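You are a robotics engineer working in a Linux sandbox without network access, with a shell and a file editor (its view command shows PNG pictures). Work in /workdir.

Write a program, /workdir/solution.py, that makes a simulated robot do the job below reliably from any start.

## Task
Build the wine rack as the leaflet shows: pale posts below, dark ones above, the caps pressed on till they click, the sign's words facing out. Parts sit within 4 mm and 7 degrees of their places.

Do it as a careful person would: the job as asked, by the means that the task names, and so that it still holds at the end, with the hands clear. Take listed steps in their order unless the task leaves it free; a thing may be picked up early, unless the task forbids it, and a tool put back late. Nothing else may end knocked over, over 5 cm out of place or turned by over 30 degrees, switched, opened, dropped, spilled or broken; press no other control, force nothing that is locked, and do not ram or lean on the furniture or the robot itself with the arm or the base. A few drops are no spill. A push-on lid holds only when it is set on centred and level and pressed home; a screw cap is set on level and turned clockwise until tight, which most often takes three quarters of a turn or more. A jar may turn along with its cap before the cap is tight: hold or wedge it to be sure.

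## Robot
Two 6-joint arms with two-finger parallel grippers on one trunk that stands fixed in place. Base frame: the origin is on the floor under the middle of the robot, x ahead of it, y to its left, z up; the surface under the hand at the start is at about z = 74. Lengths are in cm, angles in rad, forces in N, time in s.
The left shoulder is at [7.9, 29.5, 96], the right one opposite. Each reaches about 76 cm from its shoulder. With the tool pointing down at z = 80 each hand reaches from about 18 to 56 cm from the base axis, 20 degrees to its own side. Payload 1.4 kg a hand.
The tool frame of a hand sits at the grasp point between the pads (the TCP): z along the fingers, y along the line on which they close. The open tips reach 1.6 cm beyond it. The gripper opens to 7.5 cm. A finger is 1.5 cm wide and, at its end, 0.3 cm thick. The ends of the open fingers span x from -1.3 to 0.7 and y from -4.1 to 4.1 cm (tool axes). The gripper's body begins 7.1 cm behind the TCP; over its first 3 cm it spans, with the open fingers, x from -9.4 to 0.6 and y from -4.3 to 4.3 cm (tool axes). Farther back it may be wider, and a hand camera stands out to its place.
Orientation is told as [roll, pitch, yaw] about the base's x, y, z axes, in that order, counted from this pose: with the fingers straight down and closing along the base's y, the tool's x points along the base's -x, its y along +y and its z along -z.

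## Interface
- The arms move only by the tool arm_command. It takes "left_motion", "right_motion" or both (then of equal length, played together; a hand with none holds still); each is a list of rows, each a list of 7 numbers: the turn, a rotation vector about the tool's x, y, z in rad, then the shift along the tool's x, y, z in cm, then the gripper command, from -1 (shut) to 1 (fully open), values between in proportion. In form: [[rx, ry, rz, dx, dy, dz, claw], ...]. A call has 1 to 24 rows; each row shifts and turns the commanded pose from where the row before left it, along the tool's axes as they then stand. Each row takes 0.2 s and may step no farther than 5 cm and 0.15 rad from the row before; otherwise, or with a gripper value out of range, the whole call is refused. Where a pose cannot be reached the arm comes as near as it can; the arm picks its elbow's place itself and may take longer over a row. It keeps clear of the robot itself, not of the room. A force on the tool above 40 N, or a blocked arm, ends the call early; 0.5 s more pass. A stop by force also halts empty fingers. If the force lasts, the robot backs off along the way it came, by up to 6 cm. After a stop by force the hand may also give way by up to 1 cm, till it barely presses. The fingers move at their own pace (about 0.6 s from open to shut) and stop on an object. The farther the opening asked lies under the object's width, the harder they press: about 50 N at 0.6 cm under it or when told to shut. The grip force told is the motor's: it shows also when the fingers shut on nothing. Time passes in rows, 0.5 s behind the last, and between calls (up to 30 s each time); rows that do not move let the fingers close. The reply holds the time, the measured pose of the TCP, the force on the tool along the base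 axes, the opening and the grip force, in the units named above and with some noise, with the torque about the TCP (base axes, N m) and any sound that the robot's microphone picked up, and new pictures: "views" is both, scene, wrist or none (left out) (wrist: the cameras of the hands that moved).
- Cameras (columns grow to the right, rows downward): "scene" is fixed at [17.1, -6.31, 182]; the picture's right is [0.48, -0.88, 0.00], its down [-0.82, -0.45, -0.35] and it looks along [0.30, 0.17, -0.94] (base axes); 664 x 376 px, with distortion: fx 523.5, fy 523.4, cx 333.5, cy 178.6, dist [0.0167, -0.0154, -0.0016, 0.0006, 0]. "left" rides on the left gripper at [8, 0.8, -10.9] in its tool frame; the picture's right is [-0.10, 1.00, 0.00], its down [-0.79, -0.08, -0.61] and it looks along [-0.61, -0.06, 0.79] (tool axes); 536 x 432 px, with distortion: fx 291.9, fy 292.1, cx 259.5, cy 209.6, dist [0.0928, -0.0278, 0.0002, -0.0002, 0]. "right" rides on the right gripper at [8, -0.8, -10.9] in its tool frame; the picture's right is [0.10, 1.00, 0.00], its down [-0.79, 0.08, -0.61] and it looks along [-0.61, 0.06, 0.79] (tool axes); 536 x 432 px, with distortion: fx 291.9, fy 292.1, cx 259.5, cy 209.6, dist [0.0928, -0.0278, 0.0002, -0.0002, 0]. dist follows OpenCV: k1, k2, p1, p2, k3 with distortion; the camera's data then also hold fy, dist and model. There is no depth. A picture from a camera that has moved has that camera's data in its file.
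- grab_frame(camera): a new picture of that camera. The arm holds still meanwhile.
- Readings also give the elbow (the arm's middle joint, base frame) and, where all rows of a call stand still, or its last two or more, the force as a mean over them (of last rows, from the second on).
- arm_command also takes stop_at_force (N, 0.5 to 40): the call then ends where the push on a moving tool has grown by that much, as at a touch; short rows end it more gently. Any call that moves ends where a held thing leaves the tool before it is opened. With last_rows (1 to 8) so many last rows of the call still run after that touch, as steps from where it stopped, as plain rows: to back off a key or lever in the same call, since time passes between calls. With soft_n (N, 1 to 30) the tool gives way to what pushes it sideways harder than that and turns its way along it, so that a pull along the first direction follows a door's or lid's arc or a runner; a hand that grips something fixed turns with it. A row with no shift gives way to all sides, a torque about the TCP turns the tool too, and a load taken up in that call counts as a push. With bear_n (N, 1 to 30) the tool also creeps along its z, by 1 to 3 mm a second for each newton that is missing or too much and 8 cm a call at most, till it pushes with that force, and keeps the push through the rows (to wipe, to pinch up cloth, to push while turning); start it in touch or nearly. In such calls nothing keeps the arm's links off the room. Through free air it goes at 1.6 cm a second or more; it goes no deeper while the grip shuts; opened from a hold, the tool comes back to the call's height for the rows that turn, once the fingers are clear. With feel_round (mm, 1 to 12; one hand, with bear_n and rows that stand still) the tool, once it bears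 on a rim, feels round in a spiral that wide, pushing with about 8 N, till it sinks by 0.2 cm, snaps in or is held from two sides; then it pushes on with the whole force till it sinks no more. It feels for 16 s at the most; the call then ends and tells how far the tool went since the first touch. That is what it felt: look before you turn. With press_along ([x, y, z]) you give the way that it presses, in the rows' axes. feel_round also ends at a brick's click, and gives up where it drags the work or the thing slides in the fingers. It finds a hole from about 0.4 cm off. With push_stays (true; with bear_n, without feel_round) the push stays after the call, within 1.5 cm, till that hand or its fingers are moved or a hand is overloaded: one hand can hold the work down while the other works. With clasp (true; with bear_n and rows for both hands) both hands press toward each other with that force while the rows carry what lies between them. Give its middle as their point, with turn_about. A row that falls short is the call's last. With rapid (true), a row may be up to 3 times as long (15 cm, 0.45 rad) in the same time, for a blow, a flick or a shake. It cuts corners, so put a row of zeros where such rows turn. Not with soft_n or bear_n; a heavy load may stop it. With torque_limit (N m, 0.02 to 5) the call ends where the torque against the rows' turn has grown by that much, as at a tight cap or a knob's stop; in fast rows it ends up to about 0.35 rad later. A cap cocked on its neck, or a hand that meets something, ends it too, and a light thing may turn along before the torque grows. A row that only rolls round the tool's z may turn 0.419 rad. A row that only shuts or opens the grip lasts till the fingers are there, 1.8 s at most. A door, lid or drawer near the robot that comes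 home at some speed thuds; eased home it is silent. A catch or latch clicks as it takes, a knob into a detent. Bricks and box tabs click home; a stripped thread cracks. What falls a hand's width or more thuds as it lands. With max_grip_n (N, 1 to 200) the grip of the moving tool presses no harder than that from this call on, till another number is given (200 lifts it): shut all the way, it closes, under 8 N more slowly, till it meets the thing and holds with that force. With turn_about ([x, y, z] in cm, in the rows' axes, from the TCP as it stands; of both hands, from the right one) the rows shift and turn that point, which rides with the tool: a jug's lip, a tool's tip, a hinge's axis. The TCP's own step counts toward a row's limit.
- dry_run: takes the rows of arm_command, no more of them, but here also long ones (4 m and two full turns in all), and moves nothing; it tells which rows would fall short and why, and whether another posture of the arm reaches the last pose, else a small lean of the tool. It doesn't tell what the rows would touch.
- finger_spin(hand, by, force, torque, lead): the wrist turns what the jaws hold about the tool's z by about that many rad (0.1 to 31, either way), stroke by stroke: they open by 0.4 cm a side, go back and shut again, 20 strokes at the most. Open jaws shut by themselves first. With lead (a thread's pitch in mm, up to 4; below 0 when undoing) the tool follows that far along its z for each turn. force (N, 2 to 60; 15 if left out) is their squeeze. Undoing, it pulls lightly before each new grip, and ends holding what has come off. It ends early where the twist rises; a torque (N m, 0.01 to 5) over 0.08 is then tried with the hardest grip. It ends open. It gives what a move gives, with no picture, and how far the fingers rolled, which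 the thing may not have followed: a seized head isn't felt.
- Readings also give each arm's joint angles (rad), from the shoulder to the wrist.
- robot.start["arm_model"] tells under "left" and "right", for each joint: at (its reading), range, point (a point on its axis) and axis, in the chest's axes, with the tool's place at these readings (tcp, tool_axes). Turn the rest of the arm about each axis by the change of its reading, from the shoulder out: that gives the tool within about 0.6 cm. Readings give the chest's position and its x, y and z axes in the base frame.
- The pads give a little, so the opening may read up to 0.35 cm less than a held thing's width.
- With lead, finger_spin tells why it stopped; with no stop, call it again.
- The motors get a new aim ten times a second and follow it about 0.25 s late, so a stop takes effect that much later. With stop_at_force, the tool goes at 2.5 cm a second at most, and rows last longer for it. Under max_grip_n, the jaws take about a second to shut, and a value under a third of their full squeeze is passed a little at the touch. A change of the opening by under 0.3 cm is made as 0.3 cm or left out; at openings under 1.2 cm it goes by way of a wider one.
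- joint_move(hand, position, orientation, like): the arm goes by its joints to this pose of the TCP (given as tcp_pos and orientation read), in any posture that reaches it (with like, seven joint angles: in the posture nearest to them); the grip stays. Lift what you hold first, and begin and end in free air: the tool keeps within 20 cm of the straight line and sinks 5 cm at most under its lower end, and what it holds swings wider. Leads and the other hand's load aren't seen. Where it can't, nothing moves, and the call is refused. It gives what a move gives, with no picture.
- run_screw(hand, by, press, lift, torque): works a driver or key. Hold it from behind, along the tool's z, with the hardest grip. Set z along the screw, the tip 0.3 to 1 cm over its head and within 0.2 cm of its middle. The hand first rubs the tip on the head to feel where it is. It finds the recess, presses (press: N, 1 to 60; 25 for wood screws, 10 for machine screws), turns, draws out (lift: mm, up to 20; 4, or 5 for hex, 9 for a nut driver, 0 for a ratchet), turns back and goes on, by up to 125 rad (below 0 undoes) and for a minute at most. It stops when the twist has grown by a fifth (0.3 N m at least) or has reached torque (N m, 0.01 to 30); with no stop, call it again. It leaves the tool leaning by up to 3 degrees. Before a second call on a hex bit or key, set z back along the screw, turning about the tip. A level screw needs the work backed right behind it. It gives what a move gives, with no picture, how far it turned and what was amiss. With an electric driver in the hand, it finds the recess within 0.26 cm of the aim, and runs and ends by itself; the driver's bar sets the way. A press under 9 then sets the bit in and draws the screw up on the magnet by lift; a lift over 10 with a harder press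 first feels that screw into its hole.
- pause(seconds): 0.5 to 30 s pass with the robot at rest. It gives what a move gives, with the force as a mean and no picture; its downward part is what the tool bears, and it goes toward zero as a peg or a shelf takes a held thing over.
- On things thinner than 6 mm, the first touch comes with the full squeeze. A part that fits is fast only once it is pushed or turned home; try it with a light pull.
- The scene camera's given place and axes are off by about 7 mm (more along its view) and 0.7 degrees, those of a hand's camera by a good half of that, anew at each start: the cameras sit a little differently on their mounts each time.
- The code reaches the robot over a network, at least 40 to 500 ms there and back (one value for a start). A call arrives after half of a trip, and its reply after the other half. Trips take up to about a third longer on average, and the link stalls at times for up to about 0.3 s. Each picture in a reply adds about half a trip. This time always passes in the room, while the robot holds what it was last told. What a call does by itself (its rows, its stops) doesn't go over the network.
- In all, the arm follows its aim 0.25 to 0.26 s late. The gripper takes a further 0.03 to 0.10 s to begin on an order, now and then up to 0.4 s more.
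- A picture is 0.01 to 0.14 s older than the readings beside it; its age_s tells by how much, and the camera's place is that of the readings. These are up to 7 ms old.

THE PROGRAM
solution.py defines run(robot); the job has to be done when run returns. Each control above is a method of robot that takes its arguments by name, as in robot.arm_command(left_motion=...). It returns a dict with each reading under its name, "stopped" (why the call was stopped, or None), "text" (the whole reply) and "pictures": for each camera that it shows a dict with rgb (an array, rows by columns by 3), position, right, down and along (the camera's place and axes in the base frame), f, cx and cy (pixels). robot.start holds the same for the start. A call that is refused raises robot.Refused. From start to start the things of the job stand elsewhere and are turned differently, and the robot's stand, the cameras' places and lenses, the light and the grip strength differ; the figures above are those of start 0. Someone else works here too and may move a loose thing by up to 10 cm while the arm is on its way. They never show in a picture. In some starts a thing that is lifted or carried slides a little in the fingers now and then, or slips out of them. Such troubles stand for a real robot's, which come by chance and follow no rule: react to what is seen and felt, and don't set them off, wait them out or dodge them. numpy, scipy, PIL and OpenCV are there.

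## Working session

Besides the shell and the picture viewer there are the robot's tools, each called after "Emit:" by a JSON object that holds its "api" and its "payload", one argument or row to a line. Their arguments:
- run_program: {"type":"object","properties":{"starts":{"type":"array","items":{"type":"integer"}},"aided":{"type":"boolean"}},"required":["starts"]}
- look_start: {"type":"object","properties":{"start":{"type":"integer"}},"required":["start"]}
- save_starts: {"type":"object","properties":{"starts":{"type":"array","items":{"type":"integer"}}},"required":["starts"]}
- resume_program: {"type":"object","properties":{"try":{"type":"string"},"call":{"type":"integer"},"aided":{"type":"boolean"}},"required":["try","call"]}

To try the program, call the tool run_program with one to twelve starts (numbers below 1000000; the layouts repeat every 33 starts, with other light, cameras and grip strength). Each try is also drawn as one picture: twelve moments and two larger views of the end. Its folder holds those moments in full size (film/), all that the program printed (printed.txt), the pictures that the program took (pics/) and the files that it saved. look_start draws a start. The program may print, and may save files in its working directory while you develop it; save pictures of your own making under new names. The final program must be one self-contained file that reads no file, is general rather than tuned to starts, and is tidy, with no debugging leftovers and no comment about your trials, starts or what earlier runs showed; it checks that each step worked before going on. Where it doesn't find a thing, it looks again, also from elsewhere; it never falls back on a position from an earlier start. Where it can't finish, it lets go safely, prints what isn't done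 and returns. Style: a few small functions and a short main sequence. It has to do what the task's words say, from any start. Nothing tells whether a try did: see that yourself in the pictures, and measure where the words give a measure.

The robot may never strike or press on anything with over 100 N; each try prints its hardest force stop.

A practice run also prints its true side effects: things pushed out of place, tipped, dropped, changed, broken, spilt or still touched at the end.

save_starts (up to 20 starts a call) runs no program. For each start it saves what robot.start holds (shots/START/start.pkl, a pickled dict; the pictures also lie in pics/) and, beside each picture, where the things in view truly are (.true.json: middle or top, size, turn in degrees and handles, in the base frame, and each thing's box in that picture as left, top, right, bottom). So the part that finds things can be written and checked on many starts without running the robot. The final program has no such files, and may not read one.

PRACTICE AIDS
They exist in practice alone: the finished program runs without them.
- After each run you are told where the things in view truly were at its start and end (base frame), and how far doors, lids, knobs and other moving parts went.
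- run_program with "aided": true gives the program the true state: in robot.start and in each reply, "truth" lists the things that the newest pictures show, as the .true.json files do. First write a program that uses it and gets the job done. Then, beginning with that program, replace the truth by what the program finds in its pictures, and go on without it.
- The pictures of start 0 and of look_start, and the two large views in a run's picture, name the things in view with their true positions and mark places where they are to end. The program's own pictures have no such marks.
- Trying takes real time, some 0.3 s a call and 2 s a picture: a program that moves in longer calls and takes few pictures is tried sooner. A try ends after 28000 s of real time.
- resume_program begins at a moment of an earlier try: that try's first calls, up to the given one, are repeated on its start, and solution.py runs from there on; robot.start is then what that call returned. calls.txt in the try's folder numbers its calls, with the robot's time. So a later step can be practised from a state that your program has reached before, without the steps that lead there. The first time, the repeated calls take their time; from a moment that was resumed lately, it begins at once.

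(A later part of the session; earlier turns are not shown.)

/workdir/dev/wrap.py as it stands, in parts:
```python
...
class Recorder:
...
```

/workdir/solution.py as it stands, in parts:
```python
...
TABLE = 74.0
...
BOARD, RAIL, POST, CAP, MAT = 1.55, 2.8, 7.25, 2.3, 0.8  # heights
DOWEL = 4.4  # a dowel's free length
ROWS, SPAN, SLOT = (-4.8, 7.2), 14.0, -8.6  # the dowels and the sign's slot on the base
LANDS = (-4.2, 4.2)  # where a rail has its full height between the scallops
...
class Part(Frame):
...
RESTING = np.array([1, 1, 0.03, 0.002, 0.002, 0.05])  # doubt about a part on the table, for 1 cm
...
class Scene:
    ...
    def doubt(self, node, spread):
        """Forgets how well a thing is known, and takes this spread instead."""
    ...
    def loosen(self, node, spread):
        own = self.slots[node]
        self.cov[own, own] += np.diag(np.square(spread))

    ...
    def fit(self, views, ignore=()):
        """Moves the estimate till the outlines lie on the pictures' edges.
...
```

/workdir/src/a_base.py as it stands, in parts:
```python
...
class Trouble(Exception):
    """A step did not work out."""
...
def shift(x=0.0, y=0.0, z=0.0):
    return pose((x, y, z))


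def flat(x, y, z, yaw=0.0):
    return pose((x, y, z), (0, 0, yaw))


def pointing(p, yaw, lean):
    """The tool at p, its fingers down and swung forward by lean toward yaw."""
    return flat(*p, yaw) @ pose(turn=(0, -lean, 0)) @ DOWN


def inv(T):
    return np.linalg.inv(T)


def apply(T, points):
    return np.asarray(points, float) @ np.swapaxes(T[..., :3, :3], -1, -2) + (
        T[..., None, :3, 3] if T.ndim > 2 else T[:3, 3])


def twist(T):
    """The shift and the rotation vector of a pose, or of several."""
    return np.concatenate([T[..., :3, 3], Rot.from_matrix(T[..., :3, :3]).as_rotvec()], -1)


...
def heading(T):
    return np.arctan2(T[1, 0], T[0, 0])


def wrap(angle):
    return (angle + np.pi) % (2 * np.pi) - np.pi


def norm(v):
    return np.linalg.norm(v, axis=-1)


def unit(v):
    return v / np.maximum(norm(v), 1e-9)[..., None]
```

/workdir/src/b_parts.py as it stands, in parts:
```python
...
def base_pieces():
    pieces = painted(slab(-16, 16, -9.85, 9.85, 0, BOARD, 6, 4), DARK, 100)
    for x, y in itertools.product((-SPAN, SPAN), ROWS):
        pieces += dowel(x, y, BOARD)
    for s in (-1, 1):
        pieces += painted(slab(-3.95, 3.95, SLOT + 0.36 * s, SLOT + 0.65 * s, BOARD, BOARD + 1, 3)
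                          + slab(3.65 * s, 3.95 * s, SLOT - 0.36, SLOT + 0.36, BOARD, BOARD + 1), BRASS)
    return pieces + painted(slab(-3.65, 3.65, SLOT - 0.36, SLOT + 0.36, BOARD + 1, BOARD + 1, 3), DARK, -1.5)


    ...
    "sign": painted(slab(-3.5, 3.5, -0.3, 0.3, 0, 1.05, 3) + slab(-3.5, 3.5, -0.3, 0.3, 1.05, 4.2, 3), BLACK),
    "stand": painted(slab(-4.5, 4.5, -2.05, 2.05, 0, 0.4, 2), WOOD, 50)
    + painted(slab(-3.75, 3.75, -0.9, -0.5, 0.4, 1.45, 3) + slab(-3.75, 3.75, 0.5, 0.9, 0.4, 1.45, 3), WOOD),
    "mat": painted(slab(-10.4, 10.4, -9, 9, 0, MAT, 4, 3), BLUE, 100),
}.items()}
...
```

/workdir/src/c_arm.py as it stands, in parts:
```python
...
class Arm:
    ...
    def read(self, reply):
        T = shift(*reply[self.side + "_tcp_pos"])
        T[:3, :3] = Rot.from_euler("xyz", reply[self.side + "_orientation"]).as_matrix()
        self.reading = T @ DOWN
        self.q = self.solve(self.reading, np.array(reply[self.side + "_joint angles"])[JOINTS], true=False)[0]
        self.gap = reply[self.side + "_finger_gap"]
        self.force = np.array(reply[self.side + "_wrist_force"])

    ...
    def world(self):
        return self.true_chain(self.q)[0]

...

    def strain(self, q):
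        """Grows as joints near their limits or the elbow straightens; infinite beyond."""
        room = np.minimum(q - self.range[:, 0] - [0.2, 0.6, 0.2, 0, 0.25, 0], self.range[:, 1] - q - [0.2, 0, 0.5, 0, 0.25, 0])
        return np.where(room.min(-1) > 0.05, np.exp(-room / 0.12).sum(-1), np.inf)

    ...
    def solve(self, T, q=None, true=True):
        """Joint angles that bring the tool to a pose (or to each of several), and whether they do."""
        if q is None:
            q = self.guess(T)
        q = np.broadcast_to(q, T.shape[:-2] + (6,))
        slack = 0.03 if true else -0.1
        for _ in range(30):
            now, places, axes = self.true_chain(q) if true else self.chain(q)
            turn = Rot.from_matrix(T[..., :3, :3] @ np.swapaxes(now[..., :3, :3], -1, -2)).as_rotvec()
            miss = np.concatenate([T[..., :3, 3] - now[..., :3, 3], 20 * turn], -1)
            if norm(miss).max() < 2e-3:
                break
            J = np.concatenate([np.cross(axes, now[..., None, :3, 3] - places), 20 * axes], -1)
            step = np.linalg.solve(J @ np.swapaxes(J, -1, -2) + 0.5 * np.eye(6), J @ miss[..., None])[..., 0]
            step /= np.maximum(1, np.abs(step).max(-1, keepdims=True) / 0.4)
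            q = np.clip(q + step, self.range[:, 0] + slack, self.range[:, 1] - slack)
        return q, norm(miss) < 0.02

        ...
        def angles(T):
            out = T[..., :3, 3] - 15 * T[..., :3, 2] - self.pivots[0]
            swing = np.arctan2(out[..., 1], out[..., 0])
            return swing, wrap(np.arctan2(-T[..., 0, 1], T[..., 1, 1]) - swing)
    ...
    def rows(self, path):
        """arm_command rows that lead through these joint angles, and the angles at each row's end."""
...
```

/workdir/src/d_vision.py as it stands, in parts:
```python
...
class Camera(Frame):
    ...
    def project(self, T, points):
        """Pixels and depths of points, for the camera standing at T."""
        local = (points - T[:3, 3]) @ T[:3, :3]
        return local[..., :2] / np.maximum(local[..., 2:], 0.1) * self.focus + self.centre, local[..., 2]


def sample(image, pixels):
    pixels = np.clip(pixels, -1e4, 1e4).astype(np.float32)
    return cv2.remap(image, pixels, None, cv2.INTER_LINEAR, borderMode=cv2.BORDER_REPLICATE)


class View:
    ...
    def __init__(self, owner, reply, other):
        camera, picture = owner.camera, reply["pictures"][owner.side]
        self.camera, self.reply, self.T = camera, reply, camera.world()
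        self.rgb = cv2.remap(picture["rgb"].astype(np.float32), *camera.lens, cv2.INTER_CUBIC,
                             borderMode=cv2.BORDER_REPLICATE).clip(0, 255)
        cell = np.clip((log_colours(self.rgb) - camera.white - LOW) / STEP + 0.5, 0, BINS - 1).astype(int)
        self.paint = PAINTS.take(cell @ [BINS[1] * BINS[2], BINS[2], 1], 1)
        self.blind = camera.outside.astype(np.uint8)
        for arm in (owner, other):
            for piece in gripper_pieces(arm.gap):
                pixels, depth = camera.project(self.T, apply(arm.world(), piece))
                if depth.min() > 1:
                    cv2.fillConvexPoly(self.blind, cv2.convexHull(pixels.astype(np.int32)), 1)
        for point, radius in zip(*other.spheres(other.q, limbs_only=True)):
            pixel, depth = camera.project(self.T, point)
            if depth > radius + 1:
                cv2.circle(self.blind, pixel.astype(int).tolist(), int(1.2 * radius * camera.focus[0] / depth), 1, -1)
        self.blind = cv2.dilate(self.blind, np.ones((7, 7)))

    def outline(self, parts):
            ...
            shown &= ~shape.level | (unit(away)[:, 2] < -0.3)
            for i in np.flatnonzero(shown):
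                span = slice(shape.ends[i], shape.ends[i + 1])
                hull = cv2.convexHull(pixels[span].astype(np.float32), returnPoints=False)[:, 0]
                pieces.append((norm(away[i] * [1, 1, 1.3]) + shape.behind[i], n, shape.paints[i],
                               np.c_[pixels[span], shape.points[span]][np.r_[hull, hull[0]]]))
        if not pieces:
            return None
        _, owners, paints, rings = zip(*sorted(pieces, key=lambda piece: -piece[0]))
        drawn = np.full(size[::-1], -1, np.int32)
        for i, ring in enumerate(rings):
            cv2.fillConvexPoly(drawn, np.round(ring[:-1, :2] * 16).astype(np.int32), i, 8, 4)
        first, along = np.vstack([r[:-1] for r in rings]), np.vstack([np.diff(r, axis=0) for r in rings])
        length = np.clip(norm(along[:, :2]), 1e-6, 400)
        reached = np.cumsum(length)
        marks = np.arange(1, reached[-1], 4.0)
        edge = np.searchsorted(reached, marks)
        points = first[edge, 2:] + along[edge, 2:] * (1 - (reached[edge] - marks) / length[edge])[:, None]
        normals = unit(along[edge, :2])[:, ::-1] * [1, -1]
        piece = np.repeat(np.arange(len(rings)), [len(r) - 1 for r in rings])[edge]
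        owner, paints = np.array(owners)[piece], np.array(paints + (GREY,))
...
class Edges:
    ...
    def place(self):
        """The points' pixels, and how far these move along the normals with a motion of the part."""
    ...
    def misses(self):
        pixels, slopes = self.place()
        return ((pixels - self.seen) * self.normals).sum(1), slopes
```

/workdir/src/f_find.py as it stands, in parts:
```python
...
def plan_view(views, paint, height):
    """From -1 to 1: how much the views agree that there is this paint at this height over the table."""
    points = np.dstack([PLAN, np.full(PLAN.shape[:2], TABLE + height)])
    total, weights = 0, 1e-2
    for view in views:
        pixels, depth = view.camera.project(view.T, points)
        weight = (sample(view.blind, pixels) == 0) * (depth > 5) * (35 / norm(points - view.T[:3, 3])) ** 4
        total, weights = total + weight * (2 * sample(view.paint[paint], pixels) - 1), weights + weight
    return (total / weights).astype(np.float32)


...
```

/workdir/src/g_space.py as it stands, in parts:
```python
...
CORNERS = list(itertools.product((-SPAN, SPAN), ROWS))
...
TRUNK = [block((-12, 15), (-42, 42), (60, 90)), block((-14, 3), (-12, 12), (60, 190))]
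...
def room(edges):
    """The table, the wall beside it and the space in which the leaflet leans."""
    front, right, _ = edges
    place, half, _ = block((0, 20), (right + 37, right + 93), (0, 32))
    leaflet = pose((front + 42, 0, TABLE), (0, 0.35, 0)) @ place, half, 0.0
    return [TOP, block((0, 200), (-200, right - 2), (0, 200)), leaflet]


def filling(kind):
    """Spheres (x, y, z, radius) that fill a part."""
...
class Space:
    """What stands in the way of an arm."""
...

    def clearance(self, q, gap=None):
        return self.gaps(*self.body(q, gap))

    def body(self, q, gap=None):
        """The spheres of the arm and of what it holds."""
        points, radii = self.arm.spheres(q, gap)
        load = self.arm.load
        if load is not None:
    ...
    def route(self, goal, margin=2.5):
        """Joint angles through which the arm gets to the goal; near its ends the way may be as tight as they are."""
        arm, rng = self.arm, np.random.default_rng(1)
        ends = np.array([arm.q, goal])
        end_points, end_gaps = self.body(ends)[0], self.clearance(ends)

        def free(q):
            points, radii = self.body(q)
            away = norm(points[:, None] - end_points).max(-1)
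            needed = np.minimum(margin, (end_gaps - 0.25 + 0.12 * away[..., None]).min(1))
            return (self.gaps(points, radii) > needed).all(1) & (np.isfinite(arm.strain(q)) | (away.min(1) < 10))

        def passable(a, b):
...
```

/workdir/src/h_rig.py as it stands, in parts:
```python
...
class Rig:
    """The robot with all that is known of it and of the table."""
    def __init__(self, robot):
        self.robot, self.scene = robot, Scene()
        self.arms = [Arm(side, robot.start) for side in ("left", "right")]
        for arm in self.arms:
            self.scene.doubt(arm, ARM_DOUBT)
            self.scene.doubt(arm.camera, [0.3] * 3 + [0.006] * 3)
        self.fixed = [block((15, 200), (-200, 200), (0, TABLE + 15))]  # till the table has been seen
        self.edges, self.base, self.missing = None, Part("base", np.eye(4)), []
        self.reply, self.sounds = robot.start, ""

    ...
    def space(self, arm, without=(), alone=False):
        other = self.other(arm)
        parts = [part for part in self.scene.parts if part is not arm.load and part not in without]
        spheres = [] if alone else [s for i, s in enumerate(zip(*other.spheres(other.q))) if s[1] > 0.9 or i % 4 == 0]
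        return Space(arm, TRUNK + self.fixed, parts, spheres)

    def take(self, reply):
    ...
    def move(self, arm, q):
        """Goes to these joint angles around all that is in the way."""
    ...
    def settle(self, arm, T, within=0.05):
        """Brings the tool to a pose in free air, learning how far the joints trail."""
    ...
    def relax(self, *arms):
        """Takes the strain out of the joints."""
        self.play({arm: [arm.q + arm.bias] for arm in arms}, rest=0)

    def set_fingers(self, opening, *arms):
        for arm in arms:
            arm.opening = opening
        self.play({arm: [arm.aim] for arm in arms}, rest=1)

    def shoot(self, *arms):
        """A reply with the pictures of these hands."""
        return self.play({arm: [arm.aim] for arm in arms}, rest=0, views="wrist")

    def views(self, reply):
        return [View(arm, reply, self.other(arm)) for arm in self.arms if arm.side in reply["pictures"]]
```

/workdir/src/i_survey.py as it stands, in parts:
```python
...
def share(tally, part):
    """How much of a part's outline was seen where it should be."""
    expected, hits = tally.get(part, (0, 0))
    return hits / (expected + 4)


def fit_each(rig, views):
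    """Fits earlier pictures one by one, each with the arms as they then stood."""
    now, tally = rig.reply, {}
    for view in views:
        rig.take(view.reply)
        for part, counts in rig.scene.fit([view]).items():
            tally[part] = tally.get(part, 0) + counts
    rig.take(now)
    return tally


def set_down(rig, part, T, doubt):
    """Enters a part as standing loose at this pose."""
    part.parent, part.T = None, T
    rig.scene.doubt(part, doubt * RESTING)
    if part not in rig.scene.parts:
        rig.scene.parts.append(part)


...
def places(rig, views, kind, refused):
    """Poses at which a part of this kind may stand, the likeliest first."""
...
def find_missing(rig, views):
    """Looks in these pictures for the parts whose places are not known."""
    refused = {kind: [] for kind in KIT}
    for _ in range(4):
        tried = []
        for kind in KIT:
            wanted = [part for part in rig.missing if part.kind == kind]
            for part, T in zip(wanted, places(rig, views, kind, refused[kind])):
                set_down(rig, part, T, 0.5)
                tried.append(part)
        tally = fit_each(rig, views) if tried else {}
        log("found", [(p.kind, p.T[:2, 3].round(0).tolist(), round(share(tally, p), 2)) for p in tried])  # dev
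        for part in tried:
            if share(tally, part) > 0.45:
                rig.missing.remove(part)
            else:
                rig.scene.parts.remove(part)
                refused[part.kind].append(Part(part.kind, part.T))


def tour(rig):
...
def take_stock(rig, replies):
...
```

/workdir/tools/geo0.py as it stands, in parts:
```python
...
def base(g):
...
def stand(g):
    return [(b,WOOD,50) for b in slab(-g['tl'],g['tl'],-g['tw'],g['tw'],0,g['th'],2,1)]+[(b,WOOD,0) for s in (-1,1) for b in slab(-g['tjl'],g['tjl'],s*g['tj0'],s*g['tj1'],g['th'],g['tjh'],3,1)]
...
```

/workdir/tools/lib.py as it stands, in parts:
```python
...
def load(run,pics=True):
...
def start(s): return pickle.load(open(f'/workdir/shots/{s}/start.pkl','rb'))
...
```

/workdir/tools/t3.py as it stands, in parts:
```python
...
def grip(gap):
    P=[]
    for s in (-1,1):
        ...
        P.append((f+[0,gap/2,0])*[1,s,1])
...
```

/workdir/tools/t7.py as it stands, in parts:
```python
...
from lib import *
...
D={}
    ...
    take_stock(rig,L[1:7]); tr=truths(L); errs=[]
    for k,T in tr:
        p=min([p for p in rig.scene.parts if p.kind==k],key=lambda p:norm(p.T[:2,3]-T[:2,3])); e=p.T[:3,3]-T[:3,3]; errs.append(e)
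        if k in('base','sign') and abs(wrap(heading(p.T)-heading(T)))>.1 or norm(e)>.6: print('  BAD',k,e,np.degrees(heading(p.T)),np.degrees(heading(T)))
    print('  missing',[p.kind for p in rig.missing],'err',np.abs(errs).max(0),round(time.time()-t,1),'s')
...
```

View /workdir/view/a.png

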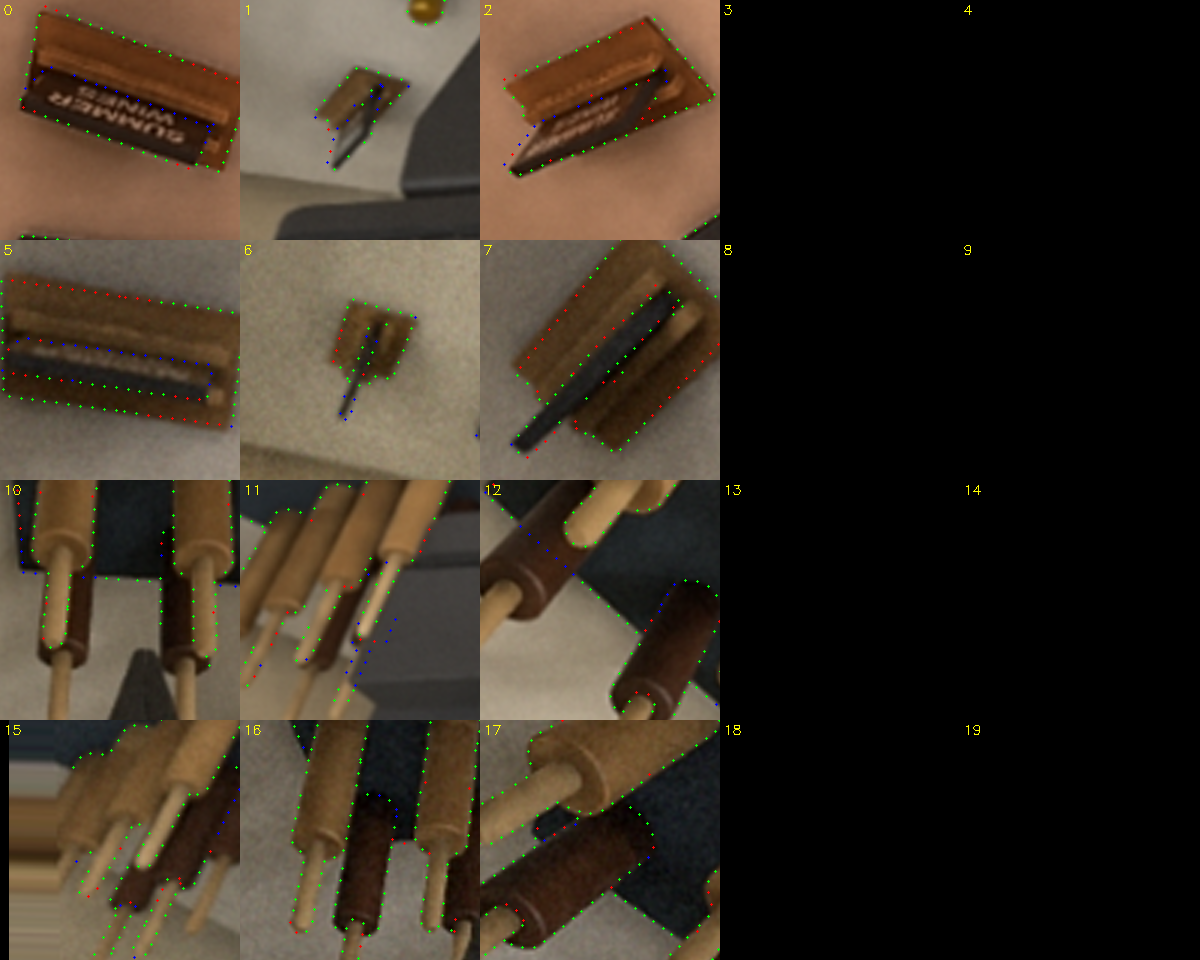

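```bash
cd /workdir && python3 - <<'EOF'
p='/workdir/src/d_vision.py'; s=open(p).read()
s=s.replace('''        _, owners, paints, rings = zip(*sorted(pieces, key=lambda piece: -piece[0]))
''','''        distances, owners, paints, rings = zip(*sorted(pieces, key=lambda piece: -piece[0]))
''')
s=s.replace('''        first, along = np.vstack([r[:-1]''','''        self.taken = self.blind | (drawn >= np.sum(np.array(distances) > BACKDROP))
        first, along = np.vstack([r[:-1]''')
s=s.replace('''        self.blind = cv2.dilate(self.blind, np.ones((7, 7)))
''','''        self.blind = self.taken = cv2.dilate(self.blind, np.ones((7, 7)))
''')
open(p,'w').write(s)
p='/workdir/src/b_parts.py'; s=open(p).read()
s=s.replace("DARK, 100)","DARK, BACKDROP)").replace("WOOD, 50)","WOOD, BACKDROP)").replace("BLUE, 100)","BLUE, BACKDROP)")
s=s.replace("LANDS =","BACKDROP = 200  # flat things are drawn behind all that stands on them\nLANDS =")
open(p,'w').write(s)
p='/workdir/src/f_find.py'; s=open(p).read()
s=s.replace("sample(view.blind, pixels) == 0","sample(view.taken, pixels) == 0")
open(p,'w').write(s)
p='/workdir/src/i_survey.py'; s=open(p).read()
s=s.replace("if share(tally, part) > 0.45:","if is_seen(tally, part):")
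s=s.replace('''def fit_each(''','''def is_seen(tally, part):
    return share(tally, part) > (0.25 if part.kind == "sign" else 0.42)


def fit_each(''')
open(p,'w').write(s)
p='/workdir/tools/t7.py'; s=open(p).read()
s=s.replace("    for k,T in tr:\n","    G=[T for k,T in tr if k=='base'][0]@inv(rig.base.T); G=flat(*G[:2,3],0,heading(G)) if 0 else G\n    for k,T in tr:\n        T=inv(G)@T\n        if not any(p.kind==k for p in rig.scene.parts): continue\n").replace("norm(e)>.6","norm(e[:2])>.9")
open(p,'w').write(s)
EOF
(python3 tools/t7.py 0 2 3 4 7 12 > /tmp/a.txt 2>&1 &  python3 tools/t7.py 13 15 23 29 30 32 > /tmp/b.txt 2>&1; wait; cat /tmp/a.txt /tmp/b.txt | sed 's/np.float64//g' | grep -v "base \[")
```

```text
-- 0
  found 21 min good 0.59 low [('stand', [34.0, -18.0], 0.59)]
  missing [] err [0.18 0.38 0.23] 16.7 s
-- 2
  found 21 min good 0.55 low [('stand', [27.0, -12.0], 0.55)]
  missing [] err [0.44 0.33 0.15] 16.1 s
-- 3
  found 21 min good 0.56 low [('dark post', [58.0, -30.0], 0.56), ('dark post', [71.0, -16.0], 0.08)]
  found 1 min good 0.86 low []
  missing [] err [0.35 0.57 0.21] 11.6 s
-- 4
  found 21 min good 0.51 low [('stand', [23.0, -13.0], 0.57), ('sign', [23.0, -13.0], 0.51)]
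  missing [] err [0.22 0.25 0.36] 21.0 s
-- 7
  found 21 min good 0.72 low [('sign', [36.0, -39.0], 0.31)]
  missing [] err [0.26 0.44 0.26] 7.5 s
-- 12
  found 21 min good 0.55 low [('cap', [36.0, -44.0], 0.27), ('cap', [48.0, -47.0], 0.31), ('sign', [26.0, -29.0], 0.55)]
  found 2 min good 9 low [('cap', [47.0, -38.0], 0.0), ('cap', [46.0, -32.0], 0.0)]
  found 2 min good 9 low [('cap', [47.0, -46.0], 0.15), ('cap', [35.0, -43.0], 0.18)]
  found 2 min good 9 low [('cap', [54.0, -32.0], 0.0), ('cap', [55.0, -39.0], 0.0)]
  missing ['cap', 'cap'] err [0.3  0.64 0.55] 25.2 s
-- 13
  found 21 min good 0.52 low [('cap', [33.0, -17.0], 0.52), ('stand', [27.0, -19.0], 0.56), ('sign', [27.0, -19.0], 0.54)]
  missing [] err [0.41 0.45 0.15] 17.0 s
-- 15
  found 21 min good 0.65 low []
  missing [] err [0.35 0.5  0.29] 15.2 s
-- 23
  found 21 min good 0.68 low [('dark post', [67.0, -37.0], 0.04)]
  found 1 min good 0.79 low []
  missing [] err [0.33 0.43 0.35] 10.7 s
-- 29
  found 21 min good 0.47 low [('cap', [28.0, -24.0], 0.47), ('sign', [30.0, -15.0], 0.5)]
  missing [] err [0.41 0.52 0.36] 22.9 s
-- 30
  found 21 min good 0.56 low [('cap', [61.0, -38.0], 0.56), ('sign', [30.0, -35.0], 0.4)]
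  missing [] err [0.4  0.4  0.28] 8.1 s
-- 32
  found 21 min good 0.67 low []
  missing [] err [0.24 0.24 0.19] 20.6 s
```

```bash
cd /workdir && python3 - <<'EOF'
p='/workdir/src/a_base.py'; s=open(p).read()
s=s.replace('''def twist(T):
    """The shift and the rotation vector of a pose, or of several."""
    return np.concatenate([T[..., :3, 3], Rot.from_matrix(T[..., :3, :3]).as_rotvec()], -1)
''','''def rotation_vector(R):
    v = (R[..., [2, 0, 1], [1, 2, 0]] - R[..., [1, 2, 0], [2, 0, 1]]) / 2
    return unit(v) * np.arctan2(norm(v), (np.einsum("...ii", R) - 1) / 2)[..., None]


def twist(T):
    """The shift and the rotation vector of a pose, or of several."""
    return np.concatenate([T[..., :3, 3], rotation_vector(T[..., :3, :3])], -1)
''')
open(p,'w').write(s)
p='/workdir/src/c_arm.py'; s=open(p).read()
s=s.replace("turn = Rot.from_matrix(T[..., :3, :3] @ np.swapaxes(now[..., :3, :3], -1, -2)).as_rotvec()","turn = rotation_vector(T[..., :3, :3] @ np.swapaxes(now[..., :3, :3], -1, -2))")
open(p,'w').write(s)
p='/workdir/src/d_vision.py'; s=open(p).read()
s=s.replace("local = (points - T[:3, 3]) @ T[:3, :3]","local = apply(inv(T), points)")
open(p,'w').write(s)
p='/workdir/src/g_space.py'; s=open(p).read()
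s=s.replace('''    def clearance(self, q, gap=None):
        return self.gaps(*self.body(q, gap))

    def body(self, q, gap=None):
        """The spheres of the arm and of what it holds."""
        points, radii = self.arm.spheres(q, gap)
''','''    def body(self, q):
        """The spheres of the arm and of what it holds."""
        points, radii = self.arm.spheres(q, None if self.arm.load else self.arm.opening)
''').replace("end_points, end_gaps = self.body(ends)[0], self.clearance(ends)","end_points, end_gaps = self.body(ends)[0], self.gaps(*self.body(ends))")
open(p,'w').write(s)
p='/workdir/src/h_rig.py'; s=open(p).read()
s+='''
    def look(self, *arms, ignore=()):
        """Takes pictures and fits the estimate to them."""
        self.seen = self.views(self.shoot(*arms))
        tally = self.scene.fit(self.seen, ignore)
        snap(self, tally)  # dev
        return tally
'''
open(p,'w').write(s)
EOF
cat > src/j_plan.py <<'EOF'
# ---------------------------------------------------------------- choosing grasps and viewpoints

BACK = 4.5  # from how far back the fingers come in


def grasp(x, height, depth, lean, yaw=0.0):
    """The tool's pose on a part, the pads meeting it so far beyond the TCP."""
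    return pointing((x, 0, height), yaw, np.radians(lean)) @ shift(z=-depth)


class Handling:
    """How a kind of part is held: its width, its grasps with their costs, its symmetry, and how deep it goes on."""

    def __init__(self, width, grasps, symmetry, depth, rolls=(0,)):
        self.width, self.opening, self.depth = width, width + 1.6, depth
        self.grasps, self.costs = (np.array(column) for column in zip(*grasps))
        self.turns = np.array([flat(0, 0, 0, 2 * np.pi * i / symmetry) for i in range(symmetry)])
        tilts = [pose((0, 0, 1.4 + 1.6 * abs(np.sin(a))), (a, 0, 0)) @ shift(z=-1.4) for a in np.radians(rolls)]
        self.ways = np.array([turn @ tilt for turn in self.turns for tilt in tilts])
        self.way_costs = np.tile(np.abs(rolls) / 6, symmetry)


POSTS = Handling(2.2, [(grasp(0, 5.6, 0, lean), abs(lean - 30) / 40) for lean in (15, 30, 40, 50, 58)], 18, DOWEL - RAIL)
HANDLING = {
    "pale post": POSTS, "dark post": POSTS,
    "cap": Handling(2.2, [(grasp(0, 1.45, 0.8, lean), lean / 40) for lean in (0, 15, 28, 38, 45)], 18, DOWEL - RAIL),
    "rail": Handling(2.2, [(grasp(x, 2.0, 0.3, lean), (x != LANDS[0]) + abs(lean - 15) / 40)
                           for x in (0, *LANDS) for lean in (0, 10, 20, 30)], 2, DOWEL, (0, 8, -8, 16, -16, 24, -24, 32, -32)),
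    "sign": Handling(0.6, [(grasp(x, 3.1, 0.3, lean, yaw), abs(x) / 4 + abs(lean - 15) / 40)
                           for x in (-1.6, 0, 1.6) for lean in (-15, 0, 15, 28, 38) for yaw in (0, np.pi)], 1, 1.0)}


def stances(space, kind, poses, rise, grasps=None):
    """For each grasp and each pose of a part: what it costs to come in, hold it and raise it, and the joint angles."""
    arm, handling = space.arm, HANDLING[kind]
    T = poses @ (handling.grasps if grasps is None else grasps)[:, None]
    q, reached = arm.solve(T)
    costs, held = np.full(reached.shape, np.inf), q[reached]
    if reached.any():
        T = T[reached]
        near, fits = arm.solve(np.array([T, shift(z=rise) @ T, T @ shift(z=-BACK)]), held)
        gaps = space.gaps(*arm.spheres(near, handling.opening))
        fits &= gaps.min(-1) > 0.1
        costs[reached] = np.where(fits, arm.strain(near) + 2 * np.exp(-gaps.clip(0) / 0.8).sum(-1), np.inf).max(0)
    return costs, q


class Grips:
    """For each arm and grasp, the best way to hold a part at one place."""

    def __init__(self, rig, part, T, picking):
        handling = HANDLING[part.kind]
        self.ways = handling.ways if picking else handling.turns
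        found = [stances(rig.space(arm, [part], alone=True), part.kind, T @ self.ways, 3.5 if picking else handling.depth + 2)
                 for arm in rig.arms]
        costs, self.angles = (np.array(column) for column in zip(*found))
        costs = costs + (handling.way_costs if picking else 0) + handling.costs[:, None] / 2
        self.cost, self.best = costs.min(-1), costs.argmin(-1)

    def of(self, choice):
        """The turn of the part's frame and the joint angles for one arm and grasp."""
        return self.ways[self.best[choice]], self.angles[choice][self.best[choice]]


def free_spots(rig, part, reserved=()):
    """Poses on the table at which a part would stand well clear of all else."""
    if part.kind == "sign":
        return [stand.T @ flat(0, 0, 0.4, yaw) for stand in rig.scene.parts if stand.kind == "stand" for yaw in (0, np.pi)]
    front, right, left = rig.edges
    yaws = np.radians([90, 60, 120, 0]) if part.kind == "rail" else [0.0]
    spots = np.array([flat(x, y, TABLE, yaw) for x in np.arange(front + 3.5, 56, 3.5) for y in np.arange(-45, 56, 4) for yaw in yaws])
    spheres = filling(part.kind)
    points = apply(spots, spheres[:, :3])
    others = [other for other in rig.scene.parts if other is not part] + list(reserved)
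    clear = Space(None, rig.fixed[1:], others).gaps(points, spheres[:, 3]).min(-1) > 2.5
    inside = (points[..., 0] > front + 3) & (points[..., 1] > right + 5) & (points[..., 1] < left - 3)
    return list(spots[clear & inside.all(1)])


def thinned(spots, toward, count):
    """The spots nearest to a place that are not right beside each other."""
    kept = []
    for spot in sorted(spots, key=lambda T: norm(T[:2, 3] - toward)):
        if all(norm(spot[:2, 3] - T[:2, 3]) + 8 * abs(wrap(heading(spot) - heading(T))) > 5 for T in kept):
            kept.append(spot)
    return kept[:count]


def viewpoint(rig, arm, points, busy=(), across=None):
    """Joint angles from which an arm's camera sees these points, clear of the other arm in the given postures."""
    other, middle = rig.other(arm), points.mean(0)
    options = np.array(list(itertools.product(np.radians(np.arange(-150, 151, 15)), np.radians([22, 35, 50, 68]),
                                              (22, 29, 36, 44), (-0.4, 0, 0.4))))
    T = np.array([flat(*middle, yaw) @ pose(turn=(0, up, 0)) @ shift(-far) @ pose(turn=(0, -up, 0)) @
                  pointing((0, 0, 0), aside, 1.27 - up) @ shift(*-arm.camera.T[:3, 3]) for yaw, up, far, aside in options])
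    q, reached = arm.solve(T)
    reached &= np.isfinite(arm.strain(q))
    q, options, eyes = q[reached], options[reached], T[reached] @ arm.camera.T
    space = rig.space(arm)
    blocking = Space(arm, [], [], [s for posture in busy for s in other.coarse(posture)] or other.coarse(other.q))
    spheres = arm.spheres(q, 0.0)
    clear = (space.gaps(*spheres).min(-1) > 3) & (blocking.gaps(*spheres).min(-1) > 5)
    x, y = np.moveaxis(arm.camera.project(eyes, points)[0] - arm.camera.centre, -1, 0)
    shown = (np.abs(x) < 235) & (y > -185) & (y < np.clip(np.abs(x) - 90, -50, 100))
    rays = eyes[:, None, :3, 3] - points
    rays = points[:, None] + rays[:, :, None] * np.linspace(4.5 / norm(rays), 0.9, 16, axis=-1)[..., None]
    sight = Space(arm, [], rig.scene.parts, other.coarse(busy[0] if len(busy) else other.q))
    shown &= sight.gaps(rays).min(-1) > 0.3
    costs = 6 * (~shown).mean(1) + options[:, 2] / 12 + arm.strain(q) + 0.4 * norm(q - arm.q)
    if across is not None:
        costs += 2.5 * np.abs(np.cos(options[:, 0] - across)) + options[:, 1]
    if not clear.any():
        raise Trouble(f"the {arm.side} arm has no place to look from")
    best = np.where(clear, costs, np.inf).argmin()
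    log("viewpoint", arm.side, np.degrees(options[best, :2]), options[best, 2], shown[best])  # dev
    return q[best]
EOF
python3 - <<'EOF'
p='/workdir/src/c_arm.py'; s=open(p).read()
s=s.replace('''    def strain(self, q):''','''    def coarse(self, q):
        """Fewer spheres, for the arm as an obstacle."""
        return [(point, max(radius, 1.2)) for i, (point, radius) in enumerate(zip(*self.spheres(q))) if radius > 1.9 or i % 3 == 0]

    def strain(self, q):''')
open(p,'w').write(s)
p='/workdir/src/h_rig.py'; s=open(p).read()
s=s.replace('''        spheres = [] if alone else [s for i, s in enumerate(zip(*other.spheres(other.q))) if s[1] > 0.9 or i % 4 == 0]
        return Space(arm, TRUNK + self.fixed, parts, spheres)
''','''        return Space(arm, TRUNK + self.fixed, parts, [] if alone else other.coarse(other.q))
''')
open(p,'w').write(s)
EOF
cat > src/k_skills.py <<'EOF'
# ---------------------------------------------------------------- picking up and setting down

IN_HAND = np.array([0.25, 0.02, 0.25, 0.006, 0.04, 0.006])  # doubt about a held part, in the tool's axes
SEATED = np.array([0.05, 0.05, 0.03, 0.003, 0.003, 0.003])


class Seat:
    """Where a part belongs: on one or two of the corners' dowels, or in the slot."""

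    def __init__(self, rig, kind, corners=()):
        self.rig, self.kind, self.corners, self.part = rig, kind, corners, None

    def posts(self):
        return [self.rig.top_post.get(corner) for corner in self.corners]

    def pose(self):
        if not self.corners:
            return self.rig.base.world() @ shift(0, SLOT, BOARD)
        feet = np.array([apply(post.T, (0, 0, POST)) if post else (*corner, BOARD)
                         for corner, post in zip(self.corners, self.posts())])
        if self.kind != "rail":
            return self.rig.base.world() @ shift(*feet[0]) @ shift(z=RAIL)
        return self.rig.base.world() @ flat(*feet.mean(0), np.arctan2(*(feet[1] - feet[0])[1::-1]))

    def marks(self):
        """The points of the part, in its own frame, that have to meet the seat."""
        half = {"rail": SPAN, "sign": 3.5}.get(self.kind, 0.0)
        return np.array([(-half, 0, 0), (half, 0, 0)])


class Spot:
    """A place on the table."""

    def __init__(self, T):
        self.T = T

    def pose(self):
        return self.T

    def marks(self):
        return np.zeros((1, 3))


def pick(rig, arm, part, way, G, q):
    handling = HANDLING[part.kind]
    arm.opening = handling.opening
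    rig.move(arm, arm.solve(part.world() @ way @ G @ shift(z=-BACK), q)[0])
    for _ in range(3):
        rig.scene.loosen(part, 0.3 * RESTING)
        if not is_seen(rig.look(arm), part):
            raise Trouble(f"the {part.kind} is not where it was")
        T = part.world() @ way @ G
        if norm(twist(inv(T) @ arm.world())[:2]) < 1.3:
            break
        rig.glide(arm, T @ shift(z=-BACK))
    rig.glide(arm, T @ shift(z=-BACK + 1.2))
    rig.glide(arm, T @ shift(z=-0.5), pace=1.5)
    rig.settle(arm, T, 0.15)
    rig.set_fingers(0.0, arm)
    log("gripped", part.kind, arm.gap, twist(inv(T) @ arm.world()))  # dev
    if abs(arm.gap - handling.width + 0.1) > 0.35:
        raise Trouble(f"the grip on the {part.kind} failed")
    arm.load, arm.grip.T, part.parent, part.T = part, np.eye(4), arm.grip, inv(G)
    rig.scene.doubt(arm.grip, IN_HAND)
    rig.scene.doubt(part, np.zeros(6))
    rig.glide(arm, shift(z=3.5) @ arm.world())


def tool_at(arm, goal, turn, height):
    """The tool's pose that holds its load so high over its goal."""
    return shift(z=height) @ goal.pose() @ turn @ inv(arm.grip.T @ arm.load.T)


def offsets(part, goal, turn):
    """By how much the part's marks miss their places."""
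    return apply(part.world(), goal.marks()) - apply(goal.pose() @ turn, goal.marks())


def line_up(rig, arm, goal, turn, height):
    """Holds the load right over its goal, by the pictures of both hands."""
    for _ in range(4):
        rig.settle(arm, tool_at(arm, goal, turn, height))
        tally = rig.look(*rig.arms)
        miss = offsets(arm.load, goal, turn) - [0, 0, height]
        log("line up", miss, "share", share(tally, arm.load), "grip", twist(arm.grip.T))  # dev
        if norm(miss[:, :2]).max() < 0.09 and np.abs(miss[:, 2]).max() < 0.3:
            break


def let_go(rig, arm):
    rig.relax(arm)
    rig.set_fingers(HANDLING[arm.load.kind].opening, arm)
    arm.load = None
    rig.glide(arm, arm.world() @ shift(z=-BACK), pace=1.5)


def put_on(rig, arm, seat, turn, q):
    part, depth = arm.load, HANDLING[arm.load.kind].depth
    for post in seat.posts():
        (post or rig.base).under.append(part)
    rig.move(arm, arm.solve(tool_at(arm, seat, turn, depth + 2), q)[0])
    rig.look(*rig.arms)
    for attempt in range(4):
        line_up(rig, arm, seat, turn, depth + 0.5)
        rig.glide(arm, tool_at(arm, seat, turn, -0.1), pace=0.7)
        log("down", offsets(part, seat, turn), arm.force)  # dev
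        if offsets(part, seat, turn)[:, 2].mean() < depth - 0.5:
            for force in (4, 10, 18, 28) if part.kind == "cap" else (4,):
                rig.glide(arm, tool_at(arm, seat, turn, -0.1), push=force)
                log("push", force, offsets(part, seat, turn), arm.force, rig.sounds)  # dev
                if "click" in rig.sounds:
                    break
        rig.relax(arm)
        rig.scene.loosen(arm.grip, IN_HAND)
        tally = rig.look(*rig.arms)
        log("seated?", offsets(part, seat, turn), "share", share(tally, part), "grip", twist(arm.grip.T))  # dev
        if np.abs(offsets(part, seat, turn)).max() < 0.3:
            break
        rig.glide(arm, shift(z=depth + 0.8 - offsets(part, seat, turn)[:, 2].min()) @ arm.world())
    else:
        raise Trouble(f"the {part.kind} does not go on")
    part.parent, part.T, seat.part = rig.base, inv(rig.base.world()) @ seat.pose() @ turn, part
    rig.scene.doubt(part, SEATED)
    if "post" in part.kind:
        rig.top_post[seat.corners[0]] = part
    let_go(rig, arm)
    tally = rig.look(*rig.arms)
    log("after", share(tally, part))  # dev


def put_down(rig, arm, spot, turn, q):
    part = arm.load
    rig.move(arm, arm.solve(tool_at(arm, spot, turn, 3), q)[0])
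    rig.look(arm)
    rig.settle(arm, tool_at(arm, spot, turn, 0.8), 0.2)
    rig.glide(arm, tool_at(arm, spot, turn, -0.3), pace=0.5)
    T = part.world()
    set_down(rig, part, flat(*T[:2, 3], spot.T[2, 3], heading(T)), 0.4)
    let_go(rig, arm)
    if not is_seen(rig.look(arm), part):
        raise Trouble(f"the {part.kind} does not stand where it was put")


def carry(rig, part, goal, taking, leaving):
    """Takes a part to a seat or a spot with the best arm and grasp, while the other hand watches."""
    costs = taking.cost + leaving.cost
    choice = np.unravel_index(costs.argmin(), costs.shape)
    arm, handling = rig.arms[choice[0]], HANDLING[part.kind]
    G, (way, q_take), (turn, q_leave) = handling.grasps[choice[1]], taking.of(choice), leaving.of(choice)
    log("CARRY", part.kind, part.world()[:3, 3], "to", goal.pose()[:3, 3], arm.side, "grasp", choice[1], "way", taking.best[choice], "cost", taking.cost[choice], leaving.cost[choice])  # dev
    over = shift(z=handling.depth + 0.5) @ goal.pose() @ turn
    busy = [arm.solve(over @ G, q_leave)[0], q_leave, q_take, arm.solve(part.world() @ way @ G @ shift(z=-10), q_take)[0]]
    watcher = rig.other(arm)
    watcher.opening = 0.0
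    rig.move(watcher, viewpoint(rig, watcher, apply(over, goal.marks()), busy, heading(over @ G @ pose(turn=(0, 0, -np.pi / 2))) + np.pi / 2))
    pick(rig, arm, part, way, G, q_take)
    (put_on if isinstance(goal, Seat) else put_down)(rig, arm, goal, turn, q_leave)


def loose(rig, kind):
    return [part for part in rig.scene.parts if part.kind == kind and part.parent is None]


def bring(rig, seat):
    """Brings a part to its seat, or else to a spot from which it can be brought there."""
    parts = sorted(loose(rig, seat.kind), key=lambda part: part.T[0, 3])[:1 if seat.kind == "rail" else 4]
    if not parts:
        raise Trouble(f"no {seat.kind} is to be seen")
    takings = {part: Grips(rig, part, part.T, True) for part in parts}
    leaving = Grips(rig, parts[0], seat.pose(), False)
    part = min(parts, key=lambda part: (takings[part].cost + leaving.cost).min())
    if np.isfinite(takings[part].cost + leaving.cost).any():
        return carry(rig, part, seat, takings[part], leaving)
    part, options = min(parts, key=lambda part: takings[part].cost.min()), []
    for T in thinned(free_spots(rig, part), (32, (part.T[1, 3] + seat.pose()[1, 3]) / 2), 30):
        between = Grips(rig, part, T, False)
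        cost = (takings[part].cost + between.cost).min() + (between.cost + leaving.cost).min()
        if np.isfinite(cost):
            options.append((cost, T, between))
        if len(options) == 4:
            break
    if not options:
        raise Trouble(f"no way to bring the {part.kind} to its seat")
    _, T, between = min(options, key=lambda option: option[0])
    carry(rig, part, Spot(T), takings[part], between)
EOF
cat > src/z_main.py <<'EOF'
# ---------------------------------------------------------------- the job


def leaflet(rig):
    """The seats in the leaflet's order, step by step."""
    def rails():
        return [Seat(rig, "rail", ((-SPAN, y), (SPAN, y))) for y in ROWS]

    def on_corners(kind):
        return [Seat(rig, kind, (corner,)) for corner in CORNERS]
    return [[Seat(rig, "sign")], rails(), on_corners("pale post"), rails(), on_corners("dark post"), rails(), on_corners("cap")]


def build(rig):
    take_stock(rig, tour(rig))
    for step in leaflet(rig):
        for seat in sorted(step, key=lambda seat: -norm(seat.pose()[:2, 3] - (6, -20))):
            for _ in range(3):
                if seat.part is None:
                    bring(rig, seat)


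def run(robot):
    robot = Recorder(robot)  # dev
    rig = Rig(robot)
    try:
        build(rig)
    except Trouble as trouble:
        print("Not done:", trouble)
EOF
sed -i 's/self.reply, self.sounds = robot.start, ""/self.reply, self.sounds, self.seen, self.top_post = robot.start, "", [], {}/' src/h_rig.py
cat >> dev/wrap.py <<'EOF'


np.set_printoptions(precision=2, suppress=True, linewidth=200)
_REC = []
_old_init = Recorder.__init__
def _init(s, robot):
    _old_init(s, robot); _REC.append(s)
Recorder.__init__ = _init


def log(*a):
    def f(x):
        return f"{x:.2f}" if isinstance(x, float) else str(x).replace("\n", "").replace("np.float64", "")
    with open("mylog.txt", "a") as o:
        o.write((f"[{_REC[0].n - 1} {_REC[0].last['time']:.0f}s] " if _REC else "") + " ".join(map(f, a)) + "\n")


def snap(rig, tally):
    n = _REC[0].n - 1
    for v in rig.seen:
        im = np.clip(v.rgb[..., ::-1] * 1.25, 0, 255).astype(np.uint8)
        e = getattr(v, "edges", None)
        if e is not None:
            for q, d, g in zip(e.place()[0], e.misses()[0], e.good):
                cv2.circle(im, tuple(np.round(q).astype(int).tolist()), 1, (255, 0, 0) if not g else (0, 255, 0) if abs(d) < 1.5 else (0, 0, 255), -1)
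        cv2.imwrite(f"fit{n:03d}_{v.camera.parent.side}.jpg", im)
    with open("est.pkl", "ab") as o:
        _pickle.dump((n, [(p.kind, p.world(), "loose" if p.parent is None else "seated" if p.parent is rig.base else "held", tally.get(p)) for p in rig.scene.parts],
                      [(a.errors.copy(), a.camera.T.copy(), a.bias.copy(), a.band.copy()) for a in rig.arms]), o)
EOF
cat > tools/build.py <<'EOF'
import sys,glob
# build.py            -> final solution.py from src/ (lines ending in "# dev" dropped)
# build.py dev [x.py] -> src/ + dev/wrap.py (+ x.py)
dev=len(sys.argv)>1
parts=[open(f).read().rstrip('\n')+'\n' for f in sorted(glob.glob('/workdir/src/*.py'))]
if dev: parts+=[open('/workdir/dev/wrap.py').read()]+[open('/workdir/'+f).read() for f in sys.argv[1:] if f.endswith('.py')]
else: parts=[''.join(l for l in p.splitlines(True) if not l.rstrip().endswith('# dev')) for p in parts]
out='/workdir/solution.py'
open(out,'w').write('\n\n'.join(parts))
compile(open(out).read(),out,'exec'); print('built',sum(p.count('\n') for p in parts),'lines')
EOF
cat > tools/fake.py <<'EOF'
# planning test with a perfect robot and perfect perception
import sys; sys.path.insert(0,'/workdir/tools')
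from lib import *
import lib,types
class Fake(Rig):
    def play(self,paths,rest=1,**o):
        for arm,path in paths.items():
            self.rows=getattr(self,'rows',0)+len(arm.rows(path)[0])+rest+3
            arm.aim=arm.q=path[-1]
            arm.gap=arm.opening if arm.opening>0 else self.width
        self.sounds='click'
    def glide(self,arm,T,pace=1,push=0):
        q,ok=arm.solve(T,arm.q)
        if not ok: raise Trouble('glide out of reach')
        self.play({arm:[q]}); return np.zeros(6)
    def look(self,*a,**k): return {p:np.array([100,90]) for p in self.scene.parts}
def make(s):
    D=pickle.load(open(f'/workdir/view/layout{s}.pkl','rb')); rig=Fake(types.SimpleNamespace(start=start(s))); rig.width=0
    for k,T in D['parts']: set_down(rig,rig.base if k=='base' else Part(k,T),flat(*T[:2,3],74 if k=='base' else T[2,3],heading(T)),.1)
    rig.edges=D['edges']; rig.fixed=room(rig.edges)
    for arm,(x,y,z,yaw,lean) in zip(rig.arms,TOUR[-1]): arm.aim=arm.q=arm.solve(pointing((x,y,z),*np.radians([yaw,lean])))[0]; arm.opening=arm.gap=0
    return rig
if __name__=='__main__':
    verbose='-v' in sys.argv
    def lg(*a):
        if verbose and a[0] in('CARRY','viewpoint','move','BASE') or a[0]=='BASE': print(*[f'{x:.1f}' if isinstance(x,float) else x for x in a])
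        if a[0]=='CARRY': rig.width=HANDLING[a[1]].width; carries.append(a[1][0]+a[5][0].upper()+'%.0f'%(a[-1]+a[-2]))
    lib.log=lg; lib.take_stock=lambda *a:None; lib.tour=lambda r:None
    for s in [int(a) for a in sys.argv[1:] if a[0]!='-']:
        rig=make(s); t=time.time(); carries=[]
        try: build(rig); r='ok'
        except Trouble as e: r=str(e)
        print(s,r,len(carries),' '.join(carries),'%.0fs'%(time.time()-t),'sim %.0fs'%(rig.rows*.2 if hasattr(rig,'rows') else 0),flush=True)
EOF
python3 tools/fake.py 4 -v 2>&1 | cut -c1-170 | head -70
```

```text
CARRY sign [ 23.14 -13.41  74.4 ] to [26.88 12.7  75.6 ] left grasp 12 way 0 cost 1.4 1.1
4 the right arm has no place to look from 1 sL2 1s sim 0s
```

```bash
cd /workdir && sed -i 's/^    if not clear.any():/    log("vp", len(q), (space.gaps(*spheres).min(-1) > 3).sum(), (blocking.gaps(*spheres).min(-1) > 5).sum(), np.bincount(space.gaps(*spheres).argmin(-1)))  # dev\n&/' src/j_plan.py && sed -i "s/('CARRY','viewpoint','move','BASE')/('CARRY','viewpoint','move','BASE','vp')/" tools/fake.py && python3 tools/fake.py 4 -v 2>&1 | cut -c1-270 | head
```

```text
CARRY sign [ 23.14 -13.41  74.4 ] to [26.88 12.7  75.6 ] left grasp 12 way 0 cost 1.4 1.1
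vp 341 189 6 [163 124   0  10   0   0   0   0   0   0   0   0   0   0   0   0   0   0   0   0   0   0   0   0   0   0   0   0   0   0   0   0   0   3   1   0   0   0   0   0   0   0
   0   0   0   0   0   0   2   0   0   6   7   0   0   0   0   0   0   0   0   0   0   2   0  14   0   3   0   3   0   0   0   0   0   0   0   0   0   0   0   0   3]
4 the right arm has no place to look from 1 sL2 1s sim 0s
```

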